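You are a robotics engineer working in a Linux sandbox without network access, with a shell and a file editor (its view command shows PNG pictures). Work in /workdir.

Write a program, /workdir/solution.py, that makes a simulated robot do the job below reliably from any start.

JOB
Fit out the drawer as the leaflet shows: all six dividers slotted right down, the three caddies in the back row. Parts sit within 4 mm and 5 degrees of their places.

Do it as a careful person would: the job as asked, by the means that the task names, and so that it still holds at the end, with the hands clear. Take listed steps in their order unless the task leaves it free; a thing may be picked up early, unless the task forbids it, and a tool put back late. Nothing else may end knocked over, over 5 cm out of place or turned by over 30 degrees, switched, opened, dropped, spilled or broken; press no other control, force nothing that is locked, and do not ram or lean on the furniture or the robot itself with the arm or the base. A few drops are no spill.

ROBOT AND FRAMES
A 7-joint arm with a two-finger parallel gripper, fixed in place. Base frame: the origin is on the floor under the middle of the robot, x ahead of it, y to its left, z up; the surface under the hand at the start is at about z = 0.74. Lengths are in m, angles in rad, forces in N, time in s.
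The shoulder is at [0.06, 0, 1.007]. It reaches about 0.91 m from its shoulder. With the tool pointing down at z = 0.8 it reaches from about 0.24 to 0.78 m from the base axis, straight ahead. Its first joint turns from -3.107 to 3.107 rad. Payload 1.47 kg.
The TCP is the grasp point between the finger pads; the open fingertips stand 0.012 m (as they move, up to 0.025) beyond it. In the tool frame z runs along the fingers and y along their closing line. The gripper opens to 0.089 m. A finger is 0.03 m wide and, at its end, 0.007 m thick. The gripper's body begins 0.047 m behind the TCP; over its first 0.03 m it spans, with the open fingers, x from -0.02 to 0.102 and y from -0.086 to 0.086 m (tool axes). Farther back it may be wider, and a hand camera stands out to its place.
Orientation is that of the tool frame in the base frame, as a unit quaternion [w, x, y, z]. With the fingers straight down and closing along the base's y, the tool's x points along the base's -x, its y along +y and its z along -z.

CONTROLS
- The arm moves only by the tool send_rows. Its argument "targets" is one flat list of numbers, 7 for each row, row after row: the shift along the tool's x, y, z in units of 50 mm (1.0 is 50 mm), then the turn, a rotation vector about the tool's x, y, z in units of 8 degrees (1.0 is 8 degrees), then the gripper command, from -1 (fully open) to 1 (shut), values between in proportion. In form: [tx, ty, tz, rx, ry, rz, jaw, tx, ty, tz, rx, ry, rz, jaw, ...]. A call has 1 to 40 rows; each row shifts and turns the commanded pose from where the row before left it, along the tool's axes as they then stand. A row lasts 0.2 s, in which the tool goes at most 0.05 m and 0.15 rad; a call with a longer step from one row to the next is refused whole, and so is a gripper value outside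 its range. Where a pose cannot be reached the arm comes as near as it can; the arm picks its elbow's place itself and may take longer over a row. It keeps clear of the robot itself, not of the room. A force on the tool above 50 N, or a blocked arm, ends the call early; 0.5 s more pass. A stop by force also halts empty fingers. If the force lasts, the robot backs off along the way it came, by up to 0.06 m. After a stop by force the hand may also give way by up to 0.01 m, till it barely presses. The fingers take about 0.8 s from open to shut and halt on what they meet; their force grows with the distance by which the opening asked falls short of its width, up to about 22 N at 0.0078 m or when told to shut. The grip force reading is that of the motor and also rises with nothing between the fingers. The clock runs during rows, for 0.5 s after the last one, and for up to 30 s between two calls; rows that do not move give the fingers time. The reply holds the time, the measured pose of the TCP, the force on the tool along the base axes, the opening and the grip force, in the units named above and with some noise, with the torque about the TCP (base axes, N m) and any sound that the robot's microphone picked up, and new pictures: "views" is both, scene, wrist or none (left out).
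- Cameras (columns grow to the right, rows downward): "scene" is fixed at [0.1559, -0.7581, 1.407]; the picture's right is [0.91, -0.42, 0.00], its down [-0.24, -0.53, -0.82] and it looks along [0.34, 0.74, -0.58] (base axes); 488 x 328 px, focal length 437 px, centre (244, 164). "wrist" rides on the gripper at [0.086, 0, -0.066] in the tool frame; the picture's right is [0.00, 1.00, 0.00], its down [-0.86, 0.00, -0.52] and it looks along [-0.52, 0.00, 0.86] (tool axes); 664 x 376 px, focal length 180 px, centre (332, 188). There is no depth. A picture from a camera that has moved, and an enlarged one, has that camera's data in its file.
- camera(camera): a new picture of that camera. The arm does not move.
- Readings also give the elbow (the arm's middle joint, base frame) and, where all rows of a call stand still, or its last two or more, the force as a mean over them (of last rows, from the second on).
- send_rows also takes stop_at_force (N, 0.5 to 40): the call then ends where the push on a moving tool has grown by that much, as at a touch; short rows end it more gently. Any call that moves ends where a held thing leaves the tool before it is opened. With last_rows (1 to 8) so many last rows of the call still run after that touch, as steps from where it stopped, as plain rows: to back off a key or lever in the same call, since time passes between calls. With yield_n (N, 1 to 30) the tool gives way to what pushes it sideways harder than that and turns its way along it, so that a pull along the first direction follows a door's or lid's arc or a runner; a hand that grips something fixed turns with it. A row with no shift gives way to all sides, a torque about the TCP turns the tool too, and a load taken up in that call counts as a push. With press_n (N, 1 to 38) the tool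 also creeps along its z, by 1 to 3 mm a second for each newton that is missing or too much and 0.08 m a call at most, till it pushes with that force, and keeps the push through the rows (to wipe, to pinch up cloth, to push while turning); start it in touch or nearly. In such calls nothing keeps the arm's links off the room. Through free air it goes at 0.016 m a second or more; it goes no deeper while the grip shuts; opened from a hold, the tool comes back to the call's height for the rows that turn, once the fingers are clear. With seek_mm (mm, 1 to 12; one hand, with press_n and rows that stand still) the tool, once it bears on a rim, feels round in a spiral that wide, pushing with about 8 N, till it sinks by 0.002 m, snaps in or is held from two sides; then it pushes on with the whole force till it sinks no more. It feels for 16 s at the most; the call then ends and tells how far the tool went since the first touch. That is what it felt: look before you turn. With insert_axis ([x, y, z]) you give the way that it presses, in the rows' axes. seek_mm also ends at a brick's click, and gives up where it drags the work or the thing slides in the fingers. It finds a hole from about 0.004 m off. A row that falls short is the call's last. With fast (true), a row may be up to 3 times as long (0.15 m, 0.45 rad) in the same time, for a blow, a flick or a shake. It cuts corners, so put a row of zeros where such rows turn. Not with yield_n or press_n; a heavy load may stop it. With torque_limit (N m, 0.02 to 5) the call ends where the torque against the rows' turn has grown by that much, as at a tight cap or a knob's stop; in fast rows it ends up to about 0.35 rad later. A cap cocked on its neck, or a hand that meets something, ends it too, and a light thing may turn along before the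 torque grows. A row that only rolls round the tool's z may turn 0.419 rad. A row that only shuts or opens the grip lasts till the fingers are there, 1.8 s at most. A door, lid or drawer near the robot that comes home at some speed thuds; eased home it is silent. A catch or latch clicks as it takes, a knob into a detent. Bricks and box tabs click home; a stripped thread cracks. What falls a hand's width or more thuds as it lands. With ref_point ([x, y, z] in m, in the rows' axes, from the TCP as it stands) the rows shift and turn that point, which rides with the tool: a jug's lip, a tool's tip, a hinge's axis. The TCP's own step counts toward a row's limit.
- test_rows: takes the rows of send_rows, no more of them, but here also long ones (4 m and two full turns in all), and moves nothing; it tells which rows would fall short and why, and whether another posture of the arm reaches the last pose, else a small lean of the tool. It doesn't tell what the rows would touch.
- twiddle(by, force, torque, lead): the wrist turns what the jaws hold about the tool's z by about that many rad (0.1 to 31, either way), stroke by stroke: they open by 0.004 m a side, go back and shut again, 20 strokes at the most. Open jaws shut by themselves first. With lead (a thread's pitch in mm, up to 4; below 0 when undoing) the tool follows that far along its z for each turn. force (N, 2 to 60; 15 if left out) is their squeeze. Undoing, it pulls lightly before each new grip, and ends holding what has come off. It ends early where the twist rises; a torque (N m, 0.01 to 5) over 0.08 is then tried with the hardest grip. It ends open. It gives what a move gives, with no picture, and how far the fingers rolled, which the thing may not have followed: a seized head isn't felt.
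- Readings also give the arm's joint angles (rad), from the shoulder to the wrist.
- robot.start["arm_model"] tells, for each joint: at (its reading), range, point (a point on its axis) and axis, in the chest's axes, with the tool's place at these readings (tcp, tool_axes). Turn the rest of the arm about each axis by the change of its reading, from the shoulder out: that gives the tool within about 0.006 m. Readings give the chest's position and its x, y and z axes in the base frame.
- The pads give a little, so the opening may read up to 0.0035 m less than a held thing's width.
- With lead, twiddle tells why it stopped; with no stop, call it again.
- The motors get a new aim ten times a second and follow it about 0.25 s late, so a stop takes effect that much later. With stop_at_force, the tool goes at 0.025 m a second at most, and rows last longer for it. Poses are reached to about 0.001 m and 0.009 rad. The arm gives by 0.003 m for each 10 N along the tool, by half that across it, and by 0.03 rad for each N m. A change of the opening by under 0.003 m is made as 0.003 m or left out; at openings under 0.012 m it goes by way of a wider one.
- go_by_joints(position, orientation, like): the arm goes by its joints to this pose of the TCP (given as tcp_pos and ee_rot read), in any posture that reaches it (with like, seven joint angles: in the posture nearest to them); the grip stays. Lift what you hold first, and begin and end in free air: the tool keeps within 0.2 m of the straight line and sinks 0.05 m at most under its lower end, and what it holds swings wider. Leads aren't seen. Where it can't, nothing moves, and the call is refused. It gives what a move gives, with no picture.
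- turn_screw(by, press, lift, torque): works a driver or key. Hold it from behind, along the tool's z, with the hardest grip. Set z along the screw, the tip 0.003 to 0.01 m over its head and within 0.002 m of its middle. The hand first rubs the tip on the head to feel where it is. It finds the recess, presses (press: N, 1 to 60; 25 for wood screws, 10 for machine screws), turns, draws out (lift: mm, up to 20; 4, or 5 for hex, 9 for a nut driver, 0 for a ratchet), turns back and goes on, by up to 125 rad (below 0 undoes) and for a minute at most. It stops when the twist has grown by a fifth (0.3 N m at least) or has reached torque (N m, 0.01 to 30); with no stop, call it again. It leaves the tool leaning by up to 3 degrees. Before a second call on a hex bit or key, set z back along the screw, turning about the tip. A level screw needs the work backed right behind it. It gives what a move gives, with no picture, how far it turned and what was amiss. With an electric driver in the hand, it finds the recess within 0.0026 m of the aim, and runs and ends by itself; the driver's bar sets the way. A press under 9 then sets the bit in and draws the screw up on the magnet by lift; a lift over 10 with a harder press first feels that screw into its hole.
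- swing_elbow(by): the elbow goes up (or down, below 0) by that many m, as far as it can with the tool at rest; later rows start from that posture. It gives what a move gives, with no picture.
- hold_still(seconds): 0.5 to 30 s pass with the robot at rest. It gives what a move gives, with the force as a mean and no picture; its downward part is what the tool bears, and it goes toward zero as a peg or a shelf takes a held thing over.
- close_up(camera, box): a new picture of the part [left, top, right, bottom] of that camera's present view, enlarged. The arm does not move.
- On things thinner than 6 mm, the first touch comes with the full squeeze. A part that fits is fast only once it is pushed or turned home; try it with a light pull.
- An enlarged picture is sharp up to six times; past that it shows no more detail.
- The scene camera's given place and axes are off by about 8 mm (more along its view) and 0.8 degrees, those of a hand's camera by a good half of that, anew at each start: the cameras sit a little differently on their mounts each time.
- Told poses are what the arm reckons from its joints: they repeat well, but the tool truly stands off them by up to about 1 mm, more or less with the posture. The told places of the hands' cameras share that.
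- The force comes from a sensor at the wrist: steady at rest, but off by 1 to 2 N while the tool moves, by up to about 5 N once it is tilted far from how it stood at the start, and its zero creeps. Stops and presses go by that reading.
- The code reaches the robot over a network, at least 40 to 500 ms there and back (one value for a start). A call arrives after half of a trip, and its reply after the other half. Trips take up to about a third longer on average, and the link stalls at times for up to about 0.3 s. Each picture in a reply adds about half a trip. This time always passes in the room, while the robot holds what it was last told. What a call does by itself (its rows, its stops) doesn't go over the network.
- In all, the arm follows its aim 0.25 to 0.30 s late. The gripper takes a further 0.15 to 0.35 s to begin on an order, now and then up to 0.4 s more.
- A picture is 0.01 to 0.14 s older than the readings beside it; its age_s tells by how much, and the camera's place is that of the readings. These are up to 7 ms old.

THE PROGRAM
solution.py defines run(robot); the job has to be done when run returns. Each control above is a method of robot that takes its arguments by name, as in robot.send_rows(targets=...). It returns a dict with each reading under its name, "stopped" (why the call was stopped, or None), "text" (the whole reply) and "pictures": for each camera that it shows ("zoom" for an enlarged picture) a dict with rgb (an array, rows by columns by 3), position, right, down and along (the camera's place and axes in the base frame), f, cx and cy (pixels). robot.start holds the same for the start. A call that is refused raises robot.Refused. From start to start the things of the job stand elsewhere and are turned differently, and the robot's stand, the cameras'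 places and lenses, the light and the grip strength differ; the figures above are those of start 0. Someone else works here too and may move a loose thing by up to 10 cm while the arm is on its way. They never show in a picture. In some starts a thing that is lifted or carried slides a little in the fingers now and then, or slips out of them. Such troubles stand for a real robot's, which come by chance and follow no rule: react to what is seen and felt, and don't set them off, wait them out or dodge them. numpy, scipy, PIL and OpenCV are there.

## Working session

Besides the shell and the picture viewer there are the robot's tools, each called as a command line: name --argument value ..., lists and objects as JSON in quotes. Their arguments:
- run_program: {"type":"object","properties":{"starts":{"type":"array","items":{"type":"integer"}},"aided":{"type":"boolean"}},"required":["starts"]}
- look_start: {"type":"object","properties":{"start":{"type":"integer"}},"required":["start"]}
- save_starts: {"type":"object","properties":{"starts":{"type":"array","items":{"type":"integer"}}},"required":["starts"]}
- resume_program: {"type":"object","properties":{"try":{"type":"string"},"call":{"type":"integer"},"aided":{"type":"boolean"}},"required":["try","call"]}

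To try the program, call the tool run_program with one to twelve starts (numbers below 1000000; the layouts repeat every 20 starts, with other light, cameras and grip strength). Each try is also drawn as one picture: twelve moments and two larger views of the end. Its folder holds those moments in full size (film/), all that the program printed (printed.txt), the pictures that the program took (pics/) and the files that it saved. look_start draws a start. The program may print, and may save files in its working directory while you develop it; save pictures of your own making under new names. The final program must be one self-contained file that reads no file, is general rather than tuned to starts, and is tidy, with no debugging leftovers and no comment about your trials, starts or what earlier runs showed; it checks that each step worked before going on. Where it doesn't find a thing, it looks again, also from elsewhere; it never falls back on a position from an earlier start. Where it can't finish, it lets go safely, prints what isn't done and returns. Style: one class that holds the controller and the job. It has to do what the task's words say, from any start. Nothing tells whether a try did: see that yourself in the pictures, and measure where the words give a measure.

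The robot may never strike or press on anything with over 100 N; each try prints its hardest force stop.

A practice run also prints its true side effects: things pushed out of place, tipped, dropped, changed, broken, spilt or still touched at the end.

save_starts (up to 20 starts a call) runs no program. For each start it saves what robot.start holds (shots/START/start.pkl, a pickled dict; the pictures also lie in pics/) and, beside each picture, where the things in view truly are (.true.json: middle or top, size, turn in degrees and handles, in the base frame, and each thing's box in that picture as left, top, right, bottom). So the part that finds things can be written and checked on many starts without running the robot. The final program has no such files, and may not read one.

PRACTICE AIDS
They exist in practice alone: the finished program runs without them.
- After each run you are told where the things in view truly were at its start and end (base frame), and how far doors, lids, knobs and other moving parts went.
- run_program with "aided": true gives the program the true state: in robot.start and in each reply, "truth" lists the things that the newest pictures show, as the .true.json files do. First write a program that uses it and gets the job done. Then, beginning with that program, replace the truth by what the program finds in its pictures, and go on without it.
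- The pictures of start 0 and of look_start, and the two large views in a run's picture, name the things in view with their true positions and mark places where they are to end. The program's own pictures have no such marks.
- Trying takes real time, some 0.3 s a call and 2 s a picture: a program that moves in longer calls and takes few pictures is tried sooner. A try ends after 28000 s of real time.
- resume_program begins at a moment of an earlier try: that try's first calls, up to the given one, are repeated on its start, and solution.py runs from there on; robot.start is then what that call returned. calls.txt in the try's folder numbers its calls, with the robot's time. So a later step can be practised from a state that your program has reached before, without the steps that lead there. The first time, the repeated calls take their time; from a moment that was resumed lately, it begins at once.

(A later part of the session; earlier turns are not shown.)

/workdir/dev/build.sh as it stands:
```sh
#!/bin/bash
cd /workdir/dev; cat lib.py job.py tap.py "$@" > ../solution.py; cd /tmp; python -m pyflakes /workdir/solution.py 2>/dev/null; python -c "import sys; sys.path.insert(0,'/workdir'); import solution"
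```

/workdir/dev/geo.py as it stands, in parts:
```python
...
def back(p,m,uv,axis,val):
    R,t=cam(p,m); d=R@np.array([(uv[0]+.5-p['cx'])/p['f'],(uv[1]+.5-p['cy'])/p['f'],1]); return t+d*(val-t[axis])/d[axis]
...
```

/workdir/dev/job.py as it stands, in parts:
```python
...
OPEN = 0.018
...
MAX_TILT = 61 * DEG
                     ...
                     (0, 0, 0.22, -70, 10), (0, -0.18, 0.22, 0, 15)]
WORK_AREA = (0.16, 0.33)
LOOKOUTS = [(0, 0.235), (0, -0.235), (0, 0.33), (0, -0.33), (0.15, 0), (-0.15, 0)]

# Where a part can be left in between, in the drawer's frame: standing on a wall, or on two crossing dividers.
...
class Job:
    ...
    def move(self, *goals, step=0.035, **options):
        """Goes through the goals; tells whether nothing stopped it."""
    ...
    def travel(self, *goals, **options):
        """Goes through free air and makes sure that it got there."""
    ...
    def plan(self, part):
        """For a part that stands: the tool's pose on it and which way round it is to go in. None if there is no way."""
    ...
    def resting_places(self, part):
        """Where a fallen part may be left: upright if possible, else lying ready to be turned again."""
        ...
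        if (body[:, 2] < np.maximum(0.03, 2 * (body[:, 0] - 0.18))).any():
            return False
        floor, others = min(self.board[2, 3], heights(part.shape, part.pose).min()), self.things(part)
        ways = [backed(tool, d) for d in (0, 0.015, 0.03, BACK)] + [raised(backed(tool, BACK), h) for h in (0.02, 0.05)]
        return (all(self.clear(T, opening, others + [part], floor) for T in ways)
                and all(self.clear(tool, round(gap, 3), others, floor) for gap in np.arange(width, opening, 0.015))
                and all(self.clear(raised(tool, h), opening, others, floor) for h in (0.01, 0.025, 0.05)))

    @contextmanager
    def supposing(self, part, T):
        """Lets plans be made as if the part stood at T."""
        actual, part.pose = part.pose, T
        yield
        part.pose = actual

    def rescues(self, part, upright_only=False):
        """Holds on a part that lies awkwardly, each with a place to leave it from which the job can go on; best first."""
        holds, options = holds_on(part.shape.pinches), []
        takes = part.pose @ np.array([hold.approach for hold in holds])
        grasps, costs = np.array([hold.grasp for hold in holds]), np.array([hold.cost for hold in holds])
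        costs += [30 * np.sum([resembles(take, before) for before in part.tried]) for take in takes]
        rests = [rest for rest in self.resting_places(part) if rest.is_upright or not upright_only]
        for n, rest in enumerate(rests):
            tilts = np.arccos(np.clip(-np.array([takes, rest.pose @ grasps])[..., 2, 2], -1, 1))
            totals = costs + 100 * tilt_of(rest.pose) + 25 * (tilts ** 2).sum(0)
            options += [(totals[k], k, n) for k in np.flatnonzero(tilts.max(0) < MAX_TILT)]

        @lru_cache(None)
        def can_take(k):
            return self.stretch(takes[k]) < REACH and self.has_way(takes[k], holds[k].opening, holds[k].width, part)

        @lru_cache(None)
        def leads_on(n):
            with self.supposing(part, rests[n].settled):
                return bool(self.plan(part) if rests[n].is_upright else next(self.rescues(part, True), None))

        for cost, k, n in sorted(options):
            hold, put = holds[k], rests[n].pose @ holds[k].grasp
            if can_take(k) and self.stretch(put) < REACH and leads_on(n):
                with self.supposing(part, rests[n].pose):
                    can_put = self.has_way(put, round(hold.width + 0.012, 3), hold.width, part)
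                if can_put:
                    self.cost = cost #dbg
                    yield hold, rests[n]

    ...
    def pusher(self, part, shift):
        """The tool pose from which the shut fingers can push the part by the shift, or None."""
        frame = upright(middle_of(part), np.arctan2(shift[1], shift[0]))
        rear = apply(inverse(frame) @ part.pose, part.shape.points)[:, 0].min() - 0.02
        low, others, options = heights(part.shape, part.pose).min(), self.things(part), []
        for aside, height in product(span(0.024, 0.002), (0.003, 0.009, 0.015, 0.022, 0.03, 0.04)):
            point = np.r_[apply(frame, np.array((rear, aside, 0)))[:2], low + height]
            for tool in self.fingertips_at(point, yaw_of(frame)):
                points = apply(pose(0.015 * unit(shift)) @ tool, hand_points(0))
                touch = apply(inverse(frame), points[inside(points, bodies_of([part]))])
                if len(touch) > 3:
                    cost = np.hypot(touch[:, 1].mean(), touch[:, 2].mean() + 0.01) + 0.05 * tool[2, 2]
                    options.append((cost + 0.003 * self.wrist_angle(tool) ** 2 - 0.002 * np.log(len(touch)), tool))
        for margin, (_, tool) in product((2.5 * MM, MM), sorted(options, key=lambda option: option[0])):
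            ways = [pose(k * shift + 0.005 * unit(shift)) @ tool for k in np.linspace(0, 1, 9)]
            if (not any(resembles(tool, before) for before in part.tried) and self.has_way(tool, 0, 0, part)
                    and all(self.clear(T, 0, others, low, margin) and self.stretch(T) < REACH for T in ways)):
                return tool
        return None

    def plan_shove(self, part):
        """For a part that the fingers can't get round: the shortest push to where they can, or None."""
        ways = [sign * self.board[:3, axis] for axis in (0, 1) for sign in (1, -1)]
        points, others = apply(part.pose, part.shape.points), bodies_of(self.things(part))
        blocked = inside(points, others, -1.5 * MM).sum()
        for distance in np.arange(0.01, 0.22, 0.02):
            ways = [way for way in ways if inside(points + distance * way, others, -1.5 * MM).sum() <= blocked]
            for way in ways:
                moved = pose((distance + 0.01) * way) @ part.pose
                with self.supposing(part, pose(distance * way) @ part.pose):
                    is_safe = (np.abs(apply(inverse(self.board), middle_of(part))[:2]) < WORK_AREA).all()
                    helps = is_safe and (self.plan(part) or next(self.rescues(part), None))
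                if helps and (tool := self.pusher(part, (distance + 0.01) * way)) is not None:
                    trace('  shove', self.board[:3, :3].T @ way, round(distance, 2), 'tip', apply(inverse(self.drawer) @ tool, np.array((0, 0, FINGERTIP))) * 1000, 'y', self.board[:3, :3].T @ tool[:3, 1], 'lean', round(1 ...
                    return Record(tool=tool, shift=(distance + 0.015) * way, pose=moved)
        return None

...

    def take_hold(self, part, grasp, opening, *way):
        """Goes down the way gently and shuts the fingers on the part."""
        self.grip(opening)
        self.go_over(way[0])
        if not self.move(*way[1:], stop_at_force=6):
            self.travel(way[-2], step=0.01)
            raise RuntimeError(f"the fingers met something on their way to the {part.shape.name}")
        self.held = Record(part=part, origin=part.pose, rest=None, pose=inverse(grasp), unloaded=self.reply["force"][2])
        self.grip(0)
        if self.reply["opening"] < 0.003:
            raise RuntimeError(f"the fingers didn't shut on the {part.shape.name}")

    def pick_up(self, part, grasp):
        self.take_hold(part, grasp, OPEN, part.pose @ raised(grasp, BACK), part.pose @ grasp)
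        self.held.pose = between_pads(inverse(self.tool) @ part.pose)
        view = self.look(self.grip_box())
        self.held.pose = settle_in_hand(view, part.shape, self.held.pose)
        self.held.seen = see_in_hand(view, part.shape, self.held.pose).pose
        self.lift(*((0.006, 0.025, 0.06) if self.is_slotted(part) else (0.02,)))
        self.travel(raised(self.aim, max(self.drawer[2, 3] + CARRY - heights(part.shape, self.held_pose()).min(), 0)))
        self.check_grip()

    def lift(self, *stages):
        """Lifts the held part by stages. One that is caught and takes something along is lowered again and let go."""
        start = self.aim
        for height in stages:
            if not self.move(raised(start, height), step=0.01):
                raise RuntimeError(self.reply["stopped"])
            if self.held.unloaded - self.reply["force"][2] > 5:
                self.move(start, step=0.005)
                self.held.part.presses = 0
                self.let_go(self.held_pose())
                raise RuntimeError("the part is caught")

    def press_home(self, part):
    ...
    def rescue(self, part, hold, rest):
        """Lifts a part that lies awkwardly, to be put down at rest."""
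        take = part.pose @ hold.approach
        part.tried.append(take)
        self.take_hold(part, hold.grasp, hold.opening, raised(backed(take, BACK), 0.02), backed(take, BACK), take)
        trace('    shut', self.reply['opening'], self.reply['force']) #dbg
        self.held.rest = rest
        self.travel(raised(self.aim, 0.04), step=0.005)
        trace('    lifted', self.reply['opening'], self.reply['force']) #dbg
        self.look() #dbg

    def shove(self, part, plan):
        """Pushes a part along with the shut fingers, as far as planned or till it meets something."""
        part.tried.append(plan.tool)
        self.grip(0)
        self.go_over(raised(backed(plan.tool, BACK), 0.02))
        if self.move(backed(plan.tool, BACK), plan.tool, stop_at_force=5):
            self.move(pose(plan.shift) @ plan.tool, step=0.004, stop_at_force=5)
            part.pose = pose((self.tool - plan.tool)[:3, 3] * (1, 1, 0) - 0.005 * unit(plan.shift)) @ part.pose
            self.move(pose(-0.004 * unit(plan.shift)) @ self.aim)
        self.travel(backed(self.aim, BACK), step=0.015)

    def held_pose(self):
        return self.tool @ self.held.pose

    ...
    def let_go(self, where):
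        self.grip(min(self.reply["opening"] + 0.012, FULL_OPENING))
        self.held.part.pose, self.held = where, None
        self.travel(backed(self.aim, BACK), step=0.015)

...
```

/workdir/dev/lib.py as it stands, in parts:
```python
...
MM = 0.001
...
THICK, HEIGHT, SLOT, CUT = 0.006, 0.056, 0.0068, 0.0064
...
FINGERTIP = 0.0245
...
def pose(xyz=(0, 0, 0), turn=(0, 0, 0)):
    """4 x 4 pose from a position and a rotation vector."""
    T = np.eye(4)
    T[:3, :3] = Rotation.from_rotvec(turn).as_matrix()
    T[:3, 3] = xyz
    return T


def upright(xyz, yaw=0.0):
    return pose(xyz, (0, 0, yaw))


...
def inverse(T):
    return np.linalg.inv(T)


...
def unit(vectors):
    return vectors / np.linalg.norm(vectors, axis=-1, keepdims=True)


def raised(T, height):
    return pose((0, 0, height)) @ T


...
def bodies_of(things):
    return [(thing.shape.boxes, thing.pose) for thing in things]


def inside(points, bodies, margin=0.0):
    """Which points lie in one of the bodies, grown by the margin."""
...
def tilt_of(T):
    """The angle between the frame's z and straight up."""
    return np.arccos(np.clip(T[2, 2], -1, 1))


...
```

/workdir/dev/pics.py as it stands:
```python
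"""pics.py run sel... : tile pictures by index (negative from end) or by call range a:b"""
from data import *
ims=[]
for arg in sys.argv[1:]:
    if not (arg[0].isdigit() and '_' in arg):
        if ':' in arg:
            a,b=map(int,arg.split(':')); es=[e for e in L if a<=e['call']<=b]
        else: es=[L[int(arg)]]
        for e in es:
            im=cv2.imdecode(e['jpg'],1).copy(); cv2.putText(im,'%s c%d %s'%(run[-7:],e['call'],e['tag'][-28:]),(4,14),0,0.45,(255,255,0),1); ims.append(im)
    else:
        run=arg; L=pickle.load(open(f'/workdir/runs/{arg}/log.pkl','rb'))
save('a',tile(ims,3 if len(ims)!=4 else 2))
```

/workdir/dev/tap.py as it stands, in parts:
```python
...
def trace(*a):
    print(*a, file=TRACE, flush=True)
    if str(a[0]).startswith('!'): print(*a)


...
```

View /workdir/v/a.png

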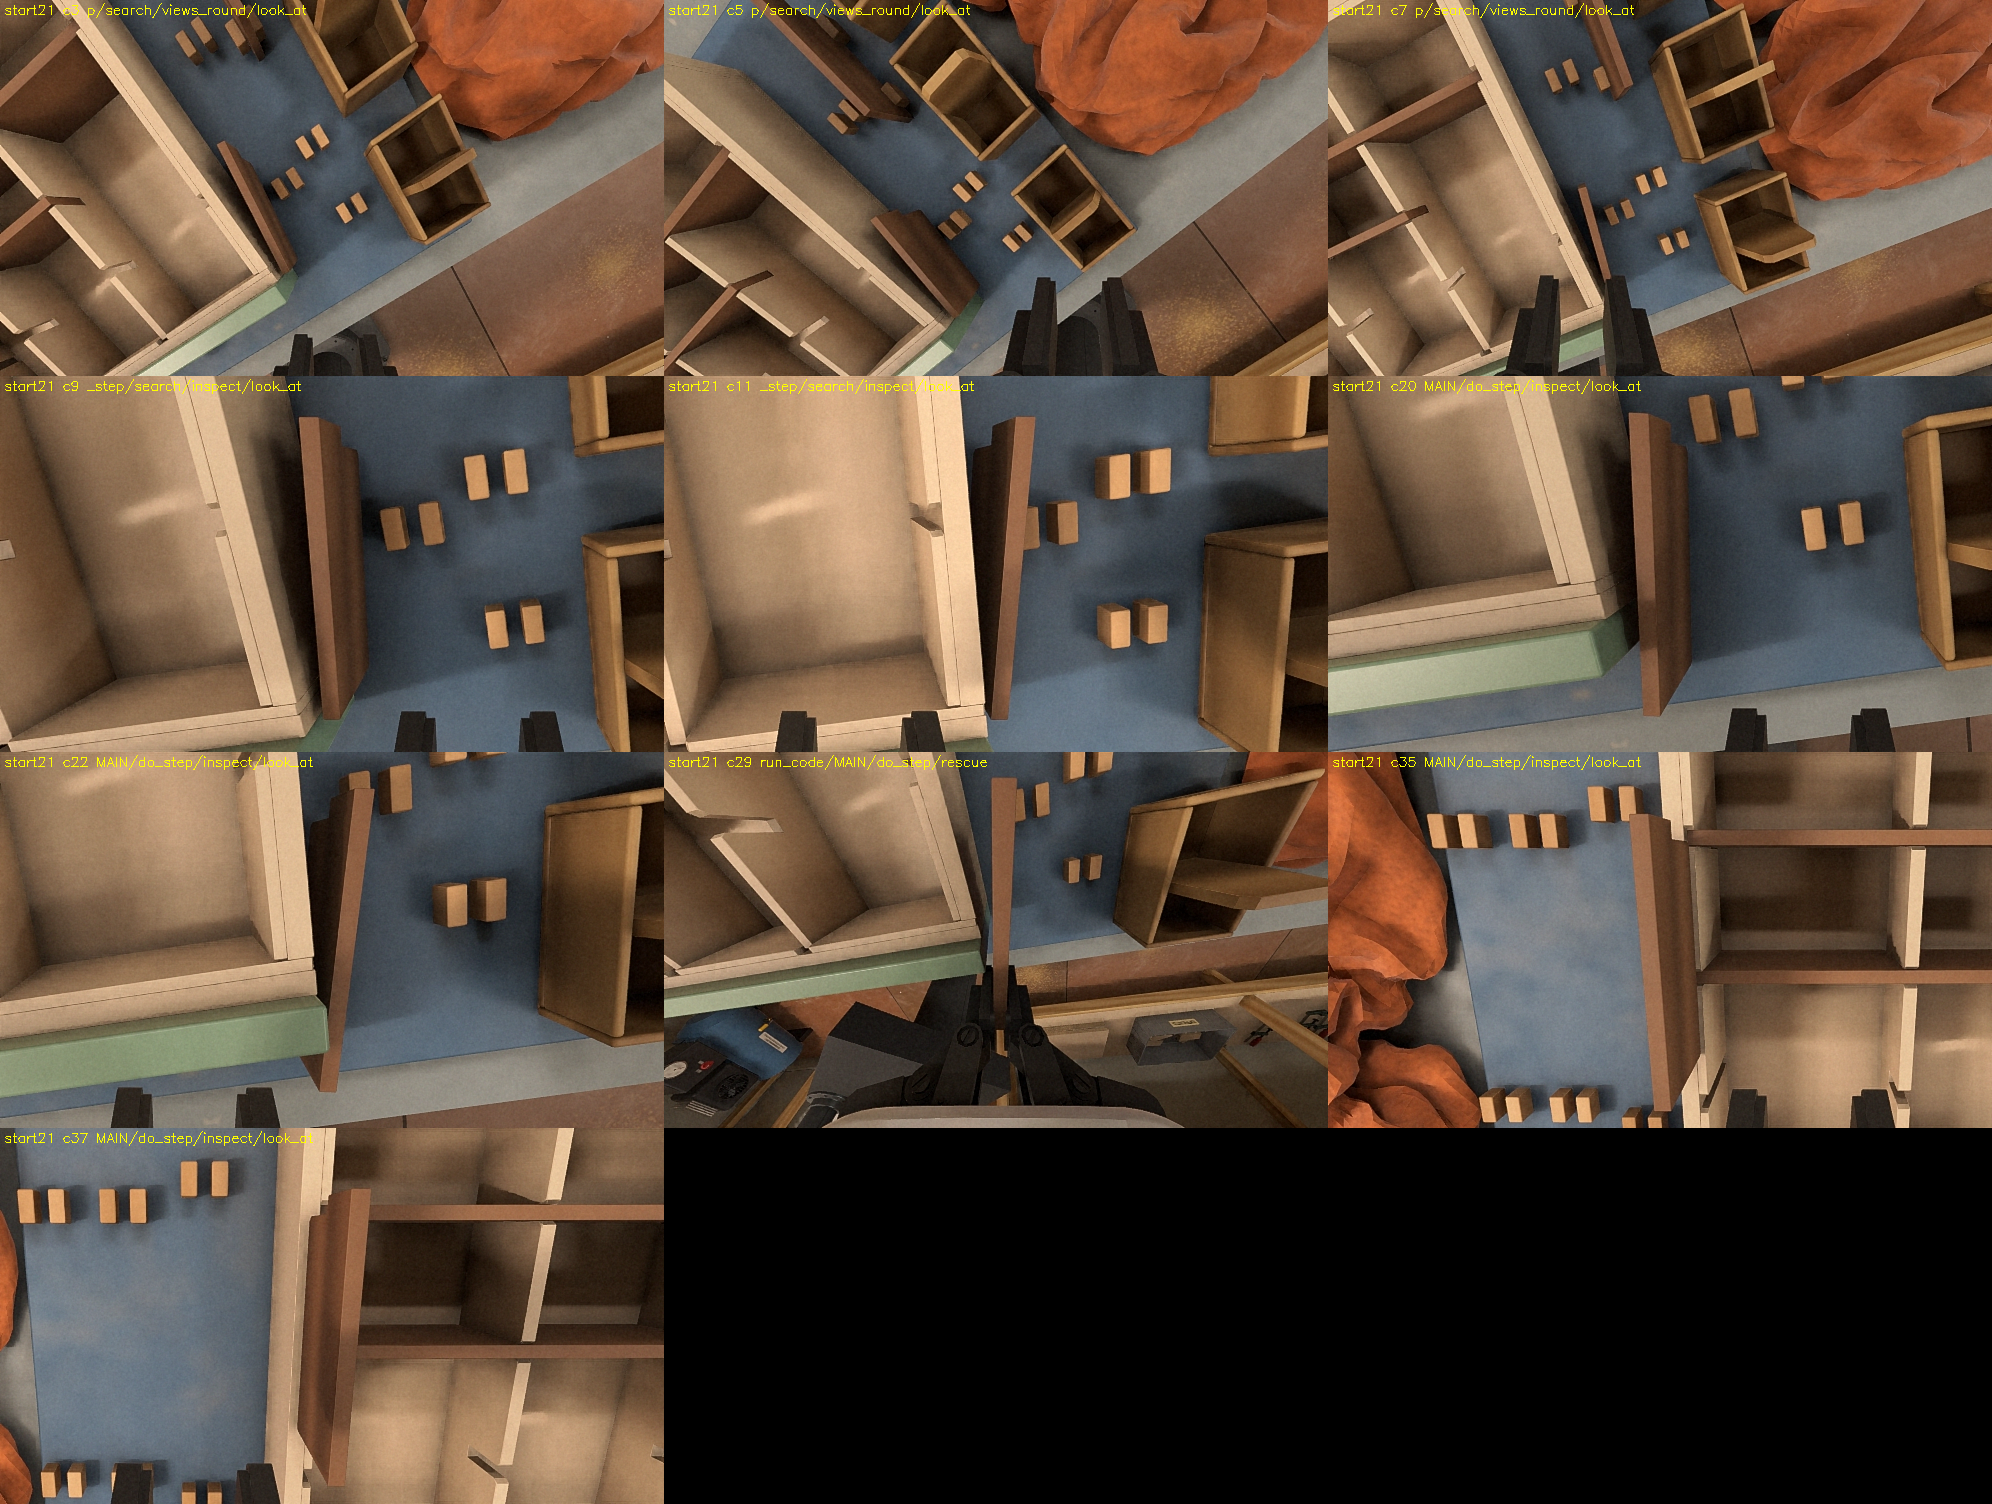

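```bash
cd /workdir/dev; python - <<'E'
s=open('job.py').read()
s=s.replace('''            part.pose = pose((self.tool - plan.tool)[:3, 3] * (1, 1, 0) - 0.005 * unit(plan.shift)) @ part.pose
''','''            part.pose, part.lost = pose((self.tool - plan.tool)[:3, 3] * (1, 1, 0)) @ part.pose, True
''')
s=s.replace("return Record(tool=tool, shift=(distance + 0.015) * way, pose=moved)","return Record(tool=tool, shift=(distance + 0.02) * way)")
s=s.replace("                moved = pose((distance + 0.01) * way) @ part.pose\n","")
s=s.replace("(tool := self.pusher(part, (distance + 0.01) * way))","(tool := self.pusher(part, (distance + 0.015) * way))")
open('job.py','w').write(s)
E
python state.py 023_start22 1000 1
```

```text
resume at call 195
```

resume_program --try "023_start22" --call 195 --aided true

```text
start 22: the program ran to its end; ended at 469 s after 88 calls; force stops 0; side effects: none; picture: runs/034_start22/film.png
truly, at the start (base frame, m): long divider middle [0.196, 0.582, 0.777], turned 45.0 degrees; long divider middle [0.224, 0.553, 0.777], turned 45.0 degrees; full-width divider middle [0.253, 0.525, 0.777], turned 45.0 degrees; middle divider middle [0.519, 0.259, 0.777], turned 45.0 degrees; short divider middle [0.491, 0.181, 0.777], turned 45.0 degrees; short divider middle [0.597, 0.287, 0.777], turned 45.0 degrees; oak caddy middle [0.504, 0.11, 0.788], turned 45.0 degrees; oak caddy middle [0.586, 0.192, 0.788], turned 45.0 degrees; oak caddy middle [0.668, 0.274, 0.788], turned 45.0 degrees; grooved drawer middle [0.38, 0.388, 0.788], turned -45.0 degrees; parts board middle [0.396, 0.382, 0.751], turned -45.0 degrees
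truly, at the end (base frame, m): long divider middle [0.427, 0.368, 0.783], turned 45.0 degrees; long divider middle [0.36, 0.435, 0.783], turned 45.0 degrees; full-width divider middle [0.434, 0.443, 0.783], turned 135.0 degrees; middle divider middle [0.361, 0.434, 0.783], turned -45.0 degrees; short divider middle [0.287, 0.426, 0.783], turned -45.0 degrees; short divider middle [0.597, 0.287, 0.777], turned 45.0 degrees; oak caddy middle [0.504, 0.11, 0.788], turned 45.0 degrees; oak caddy middle [0.586, 0.192, 0.788], turned 45.0 degrees; oak caddy middle [0.668, 0.274, 0.788], turned 45.0 degrees; grooved drawer middle [0.38, 0.388, 0.788], turned -45.0 degrees; parts board middle [0.396, 0.382, 0.751], turned -45.0 degrees; orange t-shirt middle [0.101, 0.706, 0.757], its own corners (two of the hem, then the upper outer ends) [[0.042, 0.588, 0.742], [-0.008, 0.582, 0.742], [0.019, 0.726, 0.741], [-0.002, 0.708, 0.741]], the middle of its top edge [0.195, 0.77, 0.742], 25% lying open; drawer leaflet middle [0.624, 0.631, 0.873], turned -36.0 degrees
STEP DONE
! end: calls 88 pics 27 time 468.8 cpu 56
```

```bash
cd /workdir; cut -c1-200 runs/034_start22/trace.txt | grep -v "drawer \[\|joints\|home?\|grip "; cd dev; python state.py 023_start27 1000 1
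```

```text
  search ['0.96 219 0.56', '0.96 219 0.56', '0.97 227 0.57', '0.96 221 0.56', '0.97 227 0.57']
  inspect [ 0.01 -0.29  0.39 -0.11 -3.17 -2.19] 1.00 147 at [ -81.57 -168.36    0.81] tilt 16
  shove [-1. -0. -0.] 0.03 tip [ -12.94 -176.43   21.78] y [ 0. -1. -0.] lean 0
  search ['0.71 52 0.12', '0.57 31 0.07', '0.96 243 0.39', '0.96 243 0.39', '0.96 243 0.39']
  inspect [ 0.1  -0.21 -0.28 -6.21  0.08  1.68] 1.00 165 at [ -81.33 -168.53    0.63] tilt 16
  shove [-1. -0. -0.] 0.03 tip [ -12.67 -170.55   29.63] y [ 1. -0.  0.] lean 30
  search ['0.97 251 0.47', '0.97 251 0.46', '0.97 251 0.47', '0.97 251 0.47']
  inspect [ 0.15 -0.36  0.45  1.19 -0.72  0.16] 0.98 163 at [-117.24 -176.55    0.97] tilt 25
    test_rows every row is in reach
  rescue cost 20 rest tilt 0 [124.    -0.    66.01] w 6 open 0.014 tilts [29, 15] tcp [-51.54   0.    46.82] z [ 0.26  0.   -0.97]
    shut 0.0061 [0.7, 0.5, -0.4]
    lifted 0.0061 [0.9, 0.1, -0.9]
   stop 54 420.1 _run_code/MAIN/do_step/put_down/move stopped in row 12: the force on the tool changed by as much  []
    set down [-0.45 -0.62  0.43] 0.0061 [0.5, -0.6, 0.6]
  inspect [-2.07 -1.17 -0.66  2.07 -4.29  5.46] 0.99 137 at [125.17  -2.07  65.36] tilt 0
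  plan short divider 17 [ 0.   0.  44.5] lean 0
    above    A [ 1.08 -0.04 62.81] B [ 1.03  0.08 65.97] F [ 0.07 -0.07 -0.5 ] T [-0.01  0.04 -0.02]
    first    A [ 1.43  0.07 56.22] B [ 1.39  0.37 58.76] F [ 0.42 -0.14 -0.1 ] T [-0.06  0.09  0.02]
   stop 78 452.6 _run_code/MAIN/do_step/insert/move stopped in row 10: the force on the tool changed by as much  []
    pushed   A [-1.25  0.27 56.23] B [-1.29  0.39 58.95] F [ 1.7   0.57 -0.5 ] T [-0.04  0.06 -0.02]
    wiggled  A [-1.25 -0.24 55.71] B [-1.25  0.15 55.69] F [ 0.64  0.35 -0.5 ] T [-0.07  0.08  0.  ]
    entered  A [-0.26 -0.51 50.01] B [-0.26 -0.13 49.99] F [ 0.57  0.14 -0.4 ] T [-0.05  0.08  0.  ]
   stop 82 462.4 _run_code/MAIN/do_step/insert/move stopped in row 11: the force on the tool changed by as much  []
    down     A [-0.59 -0.56 -0.49] B [-0.59 -0.17 -0.51] F [0.42 0.14 0.6 ] T [-0.04  0.04  0.01]
  inspect [ 0.93  0.35  0.55  5.42  1.36 -1.45] 1.00 144 at [-58.02  92.71   6.13] tilt 0
! end: calls 88 pics 27 time 468.8 cpu 56
resume at call 480
```

```bash
cd /workdir/dev; python - <<'E'
s=open('job.py').read()
s=s.replace("points[inside(points, bodies_of([part]))])\n                if len(touch) > 3:","points[inside(points, bodies_of([part]), -1.7 * MM)])\n                if len(touch) > 1:")
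open('job.py','w').write(s)
E
python state.py 023_start27 1000 1
```

```text
resume at call 480
```

resume_program --try "023_start27" --call 480 --aided true

```text
start 27: the program ran to its end; ended at 1053 s after 97 calls; force stops 0; side effects: shirt was pushed out of place; picture: runs/035_start27/film.png
truly, at the start (base frame, m): long divider middle [0.337, 0.511, 0.777], turned 45.0 degrees; long divider middle [0.366, 0.483, 0.777], turned 45.0 degrees; full-width divider middle [0.394, 0.454, 0.777], turned 45.0 degrees; middle divider middle [0.661, 0.188, 0.777], turned 45.0 degrees; short divider middle [0.632, 0.11, 0.777], turned 45.0 degrees; short divider middle [0.738, 0.216, 0.777], turned 45.0 degrees; oak caddy middle [0.645, 0.04, 0.788], turned 45.0 degrees; oak caddy middle [0.727, 0.122, 0.788], turned 45.0 degrees; oak caddy middle [0.809, 0.204, 0.788], turned 45.0 degrees; grooved drawer middle [0.522, 0.318, 0.788], turned -45.0 degrees; parts board middle [0.537, 0.311, 0.751], turned -45.0 degrees
truly, at the end (base frame, m): long divider middle [0.569, 0.299, 0.783], turned 45.0 degrees; long divider middle [0.502, 0.365, 0.783], turned 45.0 degrees; full-width divider middle [0.576, 0.372, 0.783], turned -45.0 degrees; middle divider middle [0.503, 0.364, 0.783], turned -45.0 degrees; short divider middle [0.428, 0.356, 0.783], turned -45.0 degrees; oak caddy middle [0.734, 0.18, 0.788], turned 48.0 degrees; oak caddy middle [0.599, 0.395, 0.794], turned 135.0 degrees; oak caddy middle [0.532, 0.462, 0.794], turned 135.0 degrees; orange t-shirt middle [0.627, 0.241, 0.822], its own corners (two of the hem, then the upper outer ends) [[0.766, 0.212, 0.766], [0.794, 0.217, 0.757], [0.695, 0.102, 0.75],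 [0.702, 0.128, 0.804]], the middle of its top edge [0.623, 0.173, 0.8], 20% lying open; grooved drawer middle [0.522, 0.318, 0.788], turned -45.0 degrees; parts board middle [0.537, 0.311, 0.751], turned -45.0 degrees
! short [   6.87    4.7     2.45   -3.11   34.4  -135.84] time: 917.8
tcp_pos: [0.4342, 0.3565, 0.9635]
ee_rot: [0.066, 0.937, -0.316, 0.132]
force: [0.3, -0.4, 0.3]
wrist_torque: [0.07, 0.03, 0.01]
opening: 0.0164
grasp_force: 0.0
joint angles: [-1.344, -0.307, 2.121, 1.861, -0.04, 1.122, 1.464]
elbow: [0.0779, 0.122, 1.278]
joints allow a turn about the tool's z of: [2.269, -4.712]
chest position: [-0.0001, 0.0003, 1.007]
chest axes: [[1.0, 0.0, 0.0], [0.0, 1.0, 0.0], [0.0, 0.0, 1.0]]
! trouble 917.8 caddy the arm fell short
! unwind 917.8 [-1.34 -0.31  2.12  1.86 -0.04  1.12  1.46]
Stopped the caddy is nowhere to be seen
! end: calls 97 pics 37 time 1051.9 cpu 84
```

```bash
cd /workdir; cut -c1-200 runs/035_start27/trace.txt | grep -v "drawer \[\|joints\|home?\|grip \|above\|first\|pushed\|wiggled\|entered"; cd dev; python state.py 026_start21 1000 1
```

```text
  search ['0.85 251 0.77', '0.85 253 0.77']
  inspect [  1.88  -0.23  -0.74  -3.84 -39.03   1.22] 0.78 301 at [ -97.05 -290.12   30.62] tilt 93
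    test_rows every row is in reach
  rescue cost 140 rest tilt 90 [ -13.   -261.6    27.64] w 6 open 0.014 tilts [3, 0] tcp [ 8.5   0.   61.65] z [-1.  0.  0.]
    shut 0.006 [0.2, -0.2, 0.1]
    lifted 0.006 [0.5, -0.7, -0.2]
   stop 20 839.1 _run_code/MAIN/do_step/put_down/move stopped in row 12: the force on the tool changed by as much  []
    set down [-1.54  0.24  0.64] 0.006 [0.1, -0.6, 0.2]
  inspect [ -3.92   1.15  -4.11  38.29 -23.62  30.68] 0.06 23 at [ -14.15 -257.51   23.71] tilt 91
  search ['0.78 195 0.66', '0.79 203 0.67']
  inspect [ 1.15 -0.34 -0.06 -2.26 -8.6   4.98] 0.83 324 at [ -15.26 -281.67   29.22] tilt 91
    test_rows every row is in reach
  rescue cost 101 rest tilt 0 [ 0.   47.   62.13] w 6 open 0.038 tilts [53, 60] tcp [20.17  0.   79.25] z [-0.87 -0.   -0.5 ]
    shut 0.0127 [2.2, -2.8, 2.6]
    lifted 0.0072 [0.6, -0.1, -0.6]
    set down [  0.72  -0.22 -11.73] 0.0044 [0.2, -0.7, 0.7]
! short [   6.87    4.7     2.45   -3.11   34.4  -135.84] time: 917.8
tcp_pos: [0.4342, 0.3565, 0.9635]
ee_rot: [0.066, 0.937, -0.316, 0.132]
force: [0.3, -0.4, 0.3]
wrist_torque: [0.07, 0.03, 0.01]
opening: 0.0164
grasp_force: 0.0
joint angles: [-1.344, -0.307, 2.121, 1.861, -0.04, 1.122, 1.464]
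elbow: [0.0779, 0.122, 1.278]
chest position: [-0.0001, 0.0003, 1.007]
chest axes: [[1.0, 0.0, 0.0], [0.0, 1.0, 0.0], [0.0, 0.0, 1.0]]
! trouble 917.8 caddy the arm fell short
! unwind 917.8 [-1.34 -0.31  2.12  1.86 -0.04  1.12  1.46]
  inspect [  3.91  -1.71  -1.81  48.78 -10.75   9.31] 0.12 47 at [ 1.74 50.77 60.39] tilt 3
  search []
  search []
  search []
  search []
  search []
  search []
  search []
! end: calls 97 pics 37 time 1051.9 cpu 84
resume at call 243
```

```bash
cd /workdir/dev; python pics.py 035_start27 3 5 8 11 12 13 14 15 16 17 18 19 2>&1 | tail -1
```

```text
(no output)
```

View /workdir/v/a.png

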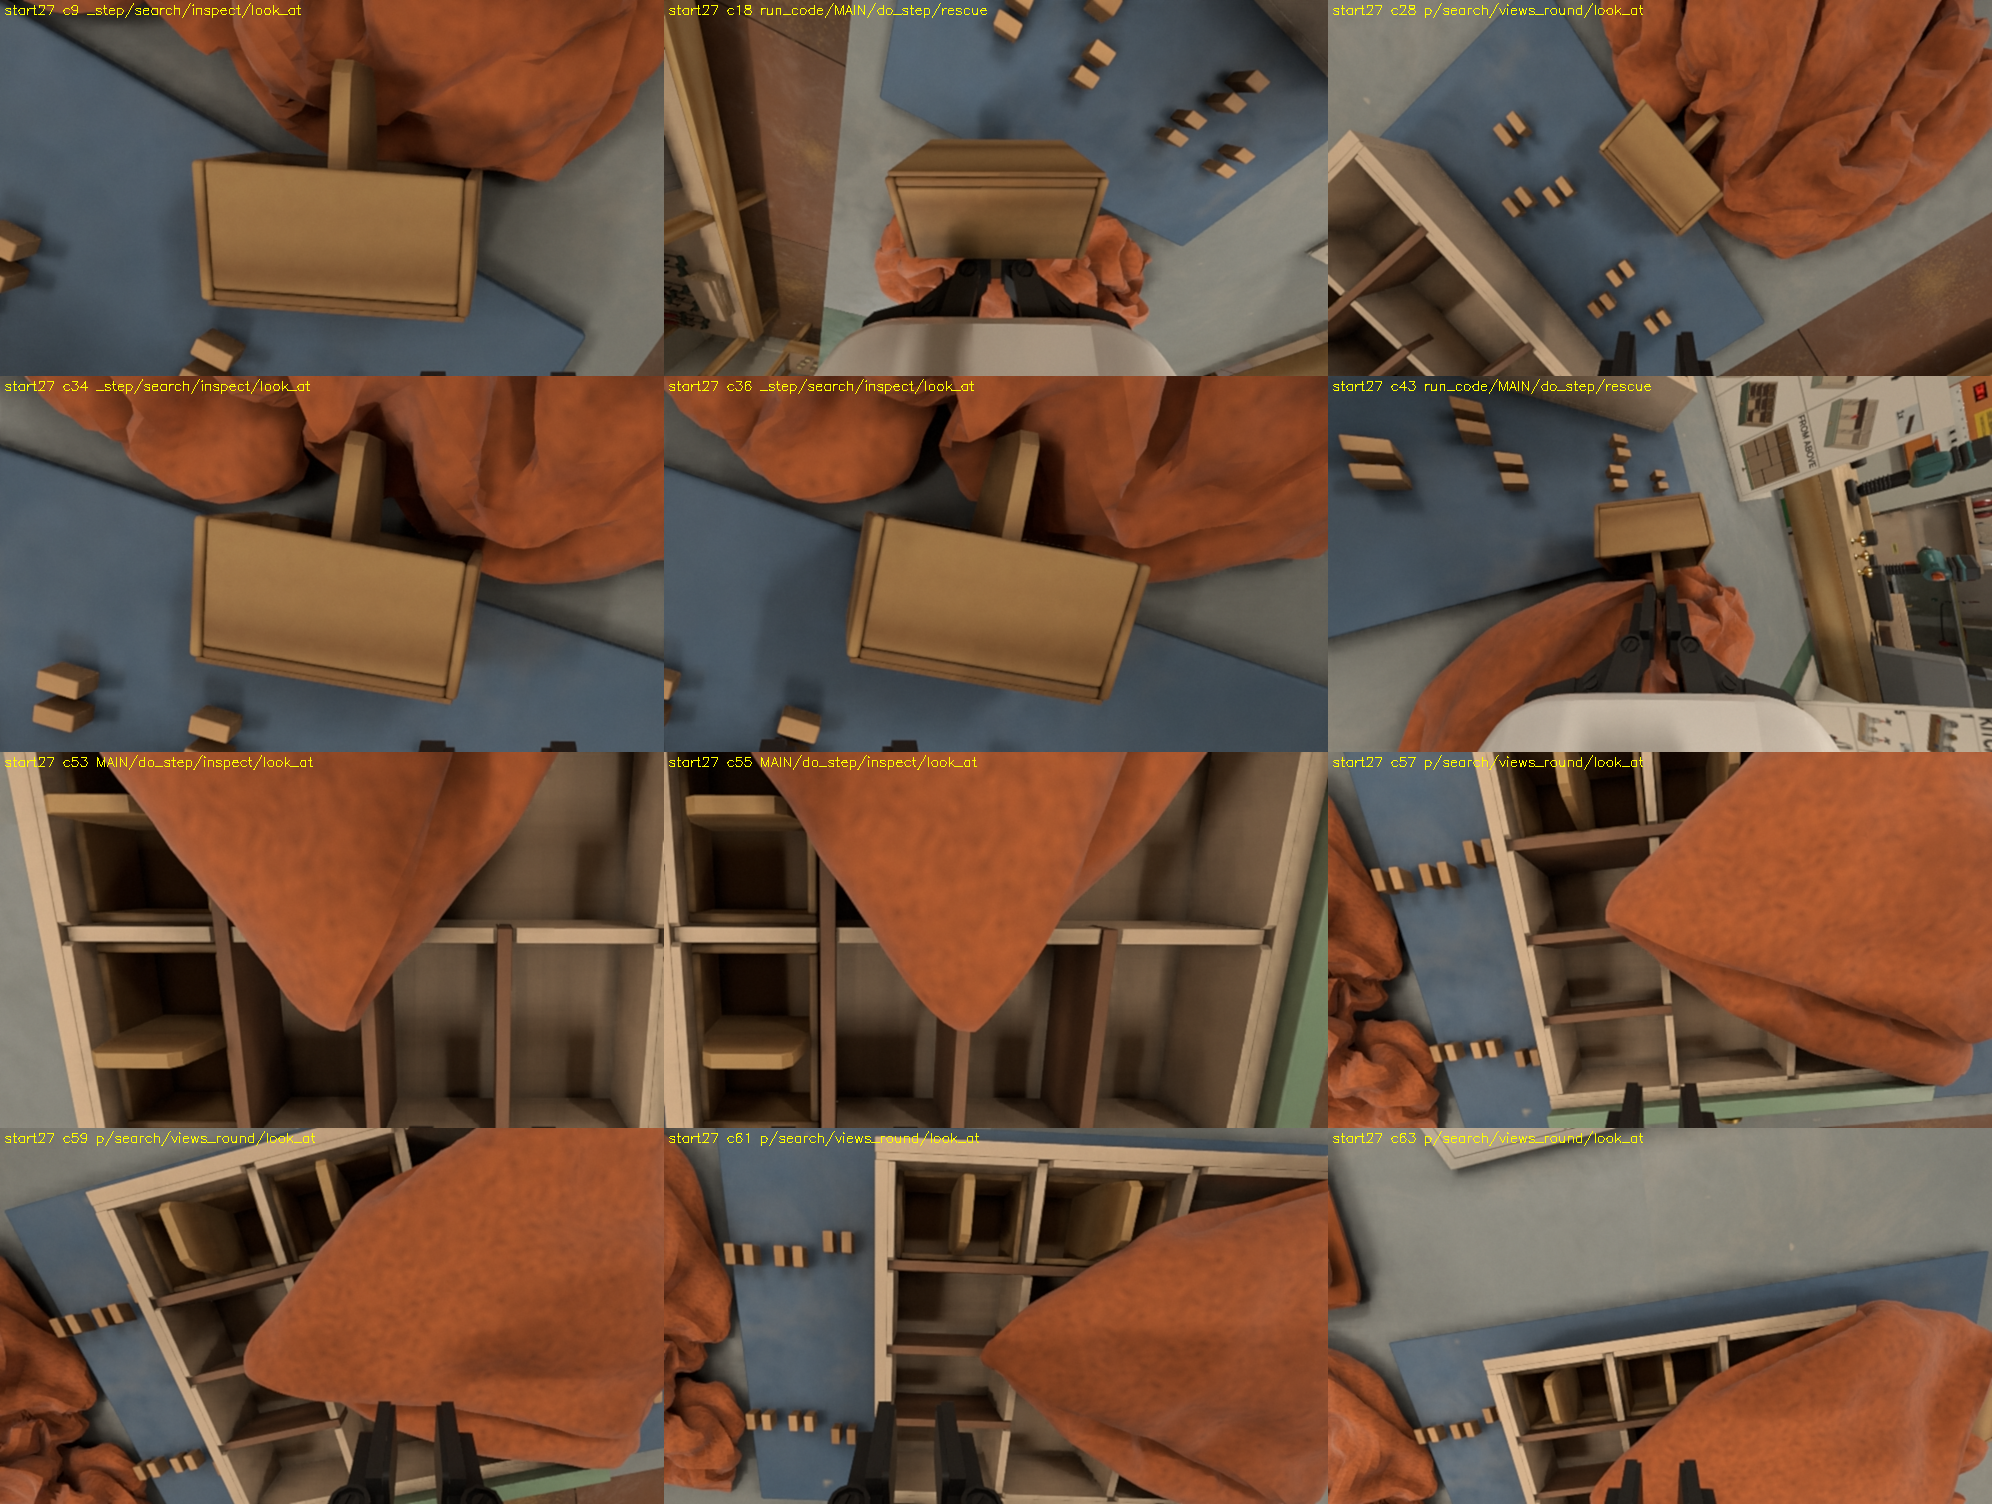

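```bash
cd /workdir/dev; python - <<'E'
s=open('job.py').read()
s=s.replace('''    @contextmanager
    def supposing''','''    def in_cloth(self, tools):
        """For each tool pose, how deep the fingertips dip into the room beyond the board's ends, where the shirts lie."""
        _, y, z, _ = (inverse(self.board) @ tools @ (0, 0, FINGERTIP, 1)).T
        return np.where((y < BOARD_ENDS[0] + 0.015) | (y > BOARD_ENDS[1] - 0.015), np.maximum(CLOTH_TOP - z, 0), 0)

    @contextmanager
    def supposing''')
s=s.replace('''    def rescues(self, part, upright_only=False):
        """Holds on a part that lies awkwardly, each with a place to leave it from which the job can go on; best first."""''','''    def rescues(self, part, last=False):
        """Holds on a part that lies awkwardly, each with a place to leave it from which the job can go on; best first.

        The last rescue of a series has to keep clear of the shirts and leave the part upright.
        """''')
s=s.replace('''        rests = [rest for rest in self.resting_places(part) if rest.is_upright or not upright_only]
        for n, rest in enumerate(rests):
            tilts = np.arccos(np.clip(-np.array([takes, rest.pose @ grasps])[..., 2, 2], -1, 1))
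            totals = costs + 100 * tilt_of(rest.pose) + 25 * (tilts ** 2).sum(0)
            options += [(totals[k], k, n) for k in np.flatnonzero(tilts.max(0) < MAX_TILT)]
''','''        rests = [rest for rest in self.resting_places(part) if rest.is_upright or not last]
        for n, rest in enumerate(rests):
            tilts = np.arccos(np.clip(-np.array([takes, rest.pose @ grasps])[..., 2, 2], -1, 1))
            dips = self.in_cloth(takes) + self.in_cloth(rest.pose @ grasps)
            totals = costs + 100 * tilt_of(rest.pose) + 25 * (tilts ** 2).sum(0) + 4000 * dips
            options += [(totals[k], k, n) for k in np.flatnonzero((tilts.max(0) < MAX_TILT) & (last * dips == 0))]
''')
s=s.replace("WORK_AREA = (0.16, 0.33)","WORK_AREA = (0.16, 0.33)\nBOARD_ENDS = (-0.311, 0.283)\nCLOTH_TOP = 0.045")
s=s.replace('''    def take_hold(self, part, grasp, opening, *way):''','''    def take_hold(self, part, grasp, width, opening, *way):''')
s=s.replace("pose=inverse(grasp), unloaded=","pose=inverse(grasp), width=width, unloaded=")
s=s.replace("self.take_hold(part, grasp, OPEN, part.pose","self.take_hold(part, grasp, THICK, OPEN, part.pose")
s=s.replace("self.take_hold(part, hold.grasp, hold.opening, raised","self.take_hold(part, hold.grasp, hold.width, hold.opening, raised")
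s=s.replace('''        """Lifts the held part by stages. One that is caught and takes something along is lowered again and let go."""
        start = self.aim
        for height in stages:
            if not self.move(raised(start, height), step=0.01):
                raise RuntimeError(self.reply["stopped"])
            if self.held.unloaded - self.reply["force"][2] > 5:
                self.move(start, step=0.005)
                self.held.part.presses = 0
                self.let_go(self.held_pose())
                raise RuntimeError("the part is caught")
''','''        """Lifts the held part by stages. If weight or width tell that more than the part comes along, puts it back."""
        start, held = self.aim, self.held
        for height in stages:
            if not self.move(raised(start, height), step=0.008):
                raise RuntimeError(self.reply["stopped"])
            trace('    lift', self.reply['opening'], held.unloaded - self.reply['force'][2]) #dbg
            is_heavy = held.unloaded - self.reply["force"][2] > 5
            if is_heavy or abs(self.reply["opening"] - held.width) > 0.7 * MM + 0.05 * held.width:
                self.move(start, step=0.005, **({} if is_heavy else {"stop_at_force": 6}))
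                held.part.presses = 0
                self.let_go(self.held_pose())
                raise RuntimeError(f"the {held.part.shape.name} didn't come up freely")
''')
s=s.replace('''        self.held.rest = rest
        self.travel(raised(self.aim, 0.04), step=0.005)
        trace('    lifted', self.reply['opening'], self.reply['force']) #dbg
''','''        self.lift(0.015, 0.04)
        self.held.rest = rest
''')
open('job.py','w').write(s)
E
python state.py 023_start27 1000 1
```

```text
resume at call 480
```

resume_program --try "023_start27" --call 480 --aided true

```text
start 27: the program ran to its end; ended at 943 s after 70 calls; force stops 0; side effects: none; picture: runs/036_start27/film.png
truly, at the start (base frame, m): long divider middle [0.337, 0.511, 0.777], turned 45.0 degrees; long divider middle [0.366, 0.483, 0.777], turned 45.0 degrees; full-width divider middle [0.394, 0.454, 0.777], turned 45.0 degrees; middle divider middle [0.661, 0.188, 0.777], turned 45.0 degrees; short divider middle [0.632, 0.11, 0.777], turned 45.0 degrees; short divider middle [0.738, 0.216, 0.777], turned 45.0 degrees; oak caddy middle [0.645, 0.04, 0.788], turned 45.0 degrees; oak caddy middle [0.727, 0.122, 0.788], turned 45.0 degrees; oak caddy middle [0.809, 0.204, 0.788], turned 45.0 degrees; grooved drawer middle [0.522, 0.318, 0.788], turned -45.0 degrees; parts board middle [0.537, 0.311, 0.751], turned -45.0 degrees
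truly, at the end (base frame, m): long divider middle [0.569, 0.299, 0.783], turned 45.0 degrees; long divider middle [0.502, 0.365, 0.783], turned 45.0 degrees; full-width divider middle [0.576, 0.372, 0.783], turned -45.0 degrees; middle divider middle [0.503, 0.364, 0.783], turned -45.0 degrees; short divider middle [0.428, 0.356, 0.783], turned -45.0 degrees; short divider middle [0.56, 0.225, 0.783], turned 135.0 degrees; oak caddy middle [0.666, 0.329, 0.794], turned 135.0 degrees; oak caddy middle [0.599, 0.395, 0.794], turned 135.0 degrees; oak caddy middle [0.532, 0.462, 0.794], turned 135.0 degrees; grooved drawer middle [0.522, 0.318, 0.788], turned -45.0 degrees; parts board middle [0.537, 0.311, 0.751], turned -45.0 degrees; drawer leaflet middle [0.846, 0.59, 0.873], turned -42.0 degrees; orange t-shirt middle [0.86, 0.018, 0.759], its own corners (two of the hem, then the upper outer ends) [[0.877, 0.101, 0.742], [0.899, 0.107, 0.742], [0.921, 0.009, 0.741], [0.938, 0.029, 0.742]], the middle of its top edge [0.799, -0.057, 0.761], 22% lying open
STEP DONE
! end: calls 70 pics 20 time 942.7 cpu 12
```

```bash
cd /workdir; cat > dev/tr.sh <<'E'
#!/bin/bash
cut -c1-190 /workdir/runs/$1/trace.txt | grep -v "drawer \[\|joints\|home?\|grip \|above\|first\|pushed\|wiggled\|entered\|every row\|insert/move"
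E
chmod +x dev/tr.sh; dev/tr.sh 036_start27; cd dev; python state.py 026_start21 1000 1
```

```text
  search ['0.86 260 0.77']
  inspect [  2.81  -0.13  -0.98  -5.09 -50.18  -0.63] 0.84 323 at [ -97.   -290.24   31.73] tilt 94
  rescue cost 171 rest tilt 90 [ 0.06 24.42 89.55] w 86 open 0.089 tilts [4, 0] tcp [6.36 0.   4.65] z [-1.  0.  0.]
    shut 0.0861 [0.3, -0.3, 0.1]
    lift 0.0861 0.8
    lift 0.0861 1.1
   stop 21 841.2 _run_code/MAIN/do_step/put_down/move stopped in row 12: the force on the tool changed by as much  []
    set down [ 2.5  -0.08 -0.39] 0.0861 [0.1, -0.6, 1.2]
  inspect [-0.64  0.2   2.55  8.11 -1.61 -2.33] 0.75 218 at [ 0.42 27.16 89.61] tilt 90
  rescue cost 19 rest tilt 0 [-129.45 -284.2     0.11] w 6 open 0.014 tilts [45, 45] tcp [11.28  0.   71.28] z [-0.71 -0.   -0.71]
    shut 0.006 [0.3, -0.4, 1.0]
    lift 0.006 1.0
    lift 0.006 0.8
   stop 38 883.7 _run_code/MAIN/do_step/put_down/move stopped in row 11: the force on the tool changed by as much  []
    set down [0.24 0.01 0.91] 0.006 [0.4, 0.1, 0.6]
  inspect [-0.47 -0.1   0.71 -1.6   5.45  0.68] 0.93 370 at [-128.98 -284.1     0.81] tilt 0
  plan caddy 12 [ 0.  0. 73.] lean 10
    lift 0.006 1.0
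    down     A [-0.26  0.63  0.54] B [-0.26  0.66  0.53] F [ 3.24 -1.28  6.11] T [-0.01  0.01 -0.  ]
  inspect [-1.57  0.23 -0.23  0.1   9.02 -0.41] 0.86 328 at [ 90.99 -94.43   5.96] tilt 1
! end: calls 70 pics 20 time 942.7 cpu 12
resume at call 243
```

resume_program --try "026_start21" --call 243 --aided true

```text
start 21: the program ran to its end; ended at 872 s after 412 calls; force stops 0; side effects: none; picture: runs/037_start21/film.png
truly, at the start (base frame, m): long divider middle [0.267, 0.511, 0.777], turned 45.0 degrees; long divider middle [0.295, 0.483, 0.777], turned 45.0 degrees; full-width divider middle [0.324, 0.454, 0.777], turned 45.0 degrees; middle divider middle [0.59, 0.188, 0.777], turned 45.0 degrees; short divider middle [0.562, 0.11, 0.777], turned 45.0 degrees; short divider middle [0.668, 0.216, 0.777], turned 45.0 degrees; oak caddy middle [0.575, 0.039, 0.788], turned 45.0 degrees; oak caddy middle [0.657, 0.121, 0.788], turned 45.0 degrees; oak caddy middle [0.739, 0.203, 0.788], turned 45.0 degrees; grooved drawer middle [0.451, 0.317, 0.788], turned -45.0 degrees; parts board middle [0.467, 0.311, 0.751], turned -45.0 degrees
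truly, at the end (base frame, m): long divider middle [0.498, 0.298, 0.783], turned 45.0 degrees; long divider middle [0.432, 0.365, 0.783], turned 45.0 degrees; full-width divider middle [0.506, 0.372, 0.783], turned 135.0 degrees; middle divider middle [0.59, 0.188, 0.777], turned 45.0 degrees; short divider middle [0.562, 0.11, 0.777], turned 45.0 degrees; short divider middle [0.668, 0.216, 0.777], turned 45.0 degrees; oak caddy middle [0.575, 0.039, 0.788], turned 45.0 degrees; oak caddy middle [0.657, 0.121, 0.788], turned 45.0 degrees; oak caddy middle [0.739, 0.203, 0.788], turned 45.0 degrees; grooved drawer middle [0.452, 0.318, 0.788], turned -45.0 degrees; parts board middle [0.467, 0.311, 0.751], turned -45.0 degrees; drawer leaflet middle [0.833, 0.503, 0.873], turned -48.0 degrees
45, -4.712]
chest position: [-0.0, 0.0, 1.0071]
chest axes: [[1.0, 0.0, 0.0], [0.0, 1.0, 0.0], [0.0, 0.0, 1.0]]
! trouble 488.8 full-width divider the arm fell short
! unwind 488.8 [ 0.71  1.2   0.09  0.37 -0.15  2.3   1.48]
! short [  0.12  -6.22  19.69 -27.01   0.78  48.75] time: 543.5
tcp_pos: [0.4646, 0.3325, 0.8619]
ee_rot: [0.395, 0.867, -0.291, -0.082]
force: [-0.3, 0.1, -0.7]
wrist_torque: [-0.06, -0.04, 0.09]
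opening: 0.0229
grasp_force: 0.1
joint angles: [0.791, 1.309, 0.026, 0.342, -0.262, 2.292, 1.367]
elbow: [0.268, 0.2119, 1.0319]
out of reach, approached as far as the arm can: row 2 (row 2: the arm is stretched; short by 0.005 m and 0.0 rad)
joints allow a turn about the tool's z of: [1.745, -4.538]
chest position: [-0.0, 0.0, 1.0071]
chest axes: [[1.0, 0.0, 0.0], [0.0, 1.0, 0.0], [0.0, 0.0, 1.0]]
! trouble 543.5 full-width divider the arm fell short
! unwind 543.5 [ 0.79  1.31  0.03  0.34 -0.26  2.29  1.37]
! trouble 642.2 full-width divider the full-width divider didn't come up freely
! short [ -11.61  -96.93   26.1  -676.28  -85.74 -448.5 ] time: 644.4
tcp_pos: [0.4917, 0.352, 0.9055]
ee_rot: [0.361, 0.923, -0.126, -0.038]
force: [-0.2, -0.4, -0.3]
wrist_torque: [0.0, -0.06, 0.07]
opening: 0.0176
grasp_force: 0.0
joint angles: [0.929, 1.168, -0.312, 0.487, -0.14, 2.129, 0.944]
elbow: [0.2459, 0.2221, 1.0761]
out of reach, approached as far as the arm can: row 2 (row 2: the arm is stretched; short by 0.023 m and 0.0 rad)
joints allow a turn about the tool's z of: [2.269, -4.014]
chest position: [-0.0, 0.0, 1.0071]
chest axes: [[1.0, 0.0, 0.0], [0.0, 1.0, 0.0], [0.0, 0.0, 1.0]]
! trouble 644.4 full-width divider the arm fell short
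! unwind 644.4 [ 0.93  1.17 -0.31  0.49 -0.14  2.13  0.94]
! short [  0.23   4.66   8.68 -19.09   5.68 -28.74] time: 749.4
tcp_pos: [0.4106, 0.3967, 0.8735]
ee_rot: [-0.077, 0.206, 0.902, -0.372]
force: [-0.4, 0.3, -0.5]
wrist_torque: [-0.08, -0.06, 0.13]
opening: 0.0189
grasp_force: 0.1
joint angles: [0.972, 1.253, -0.192, 0.401, -0.038, 2.248, -1.864]
elbow: [0.2341, 0.238, 1.05]
out of reach, approached as far as the arm can: row 3 (row 3: the arm is stretched; short by 0.005 m and 0.0 rad)
joints allow a turn about the tool's z of: [5.061, -1.222]
chest position: [-0.0, 0.0, 1.0071]
chest axes: [[1.0, 0.0, 0.0], [0.0, 1.0, 0.0], [0.0, 0.0, 1.0]]
! trouble 749.4 full-width divider the arm fell short
! unwind 749.4 [ 0.97  1.25 -0.19  0.4  -0.04  2.25 -1.86]
STEP DONE
! end: calls 412 pics 63 time 871.4 cpu 108
```

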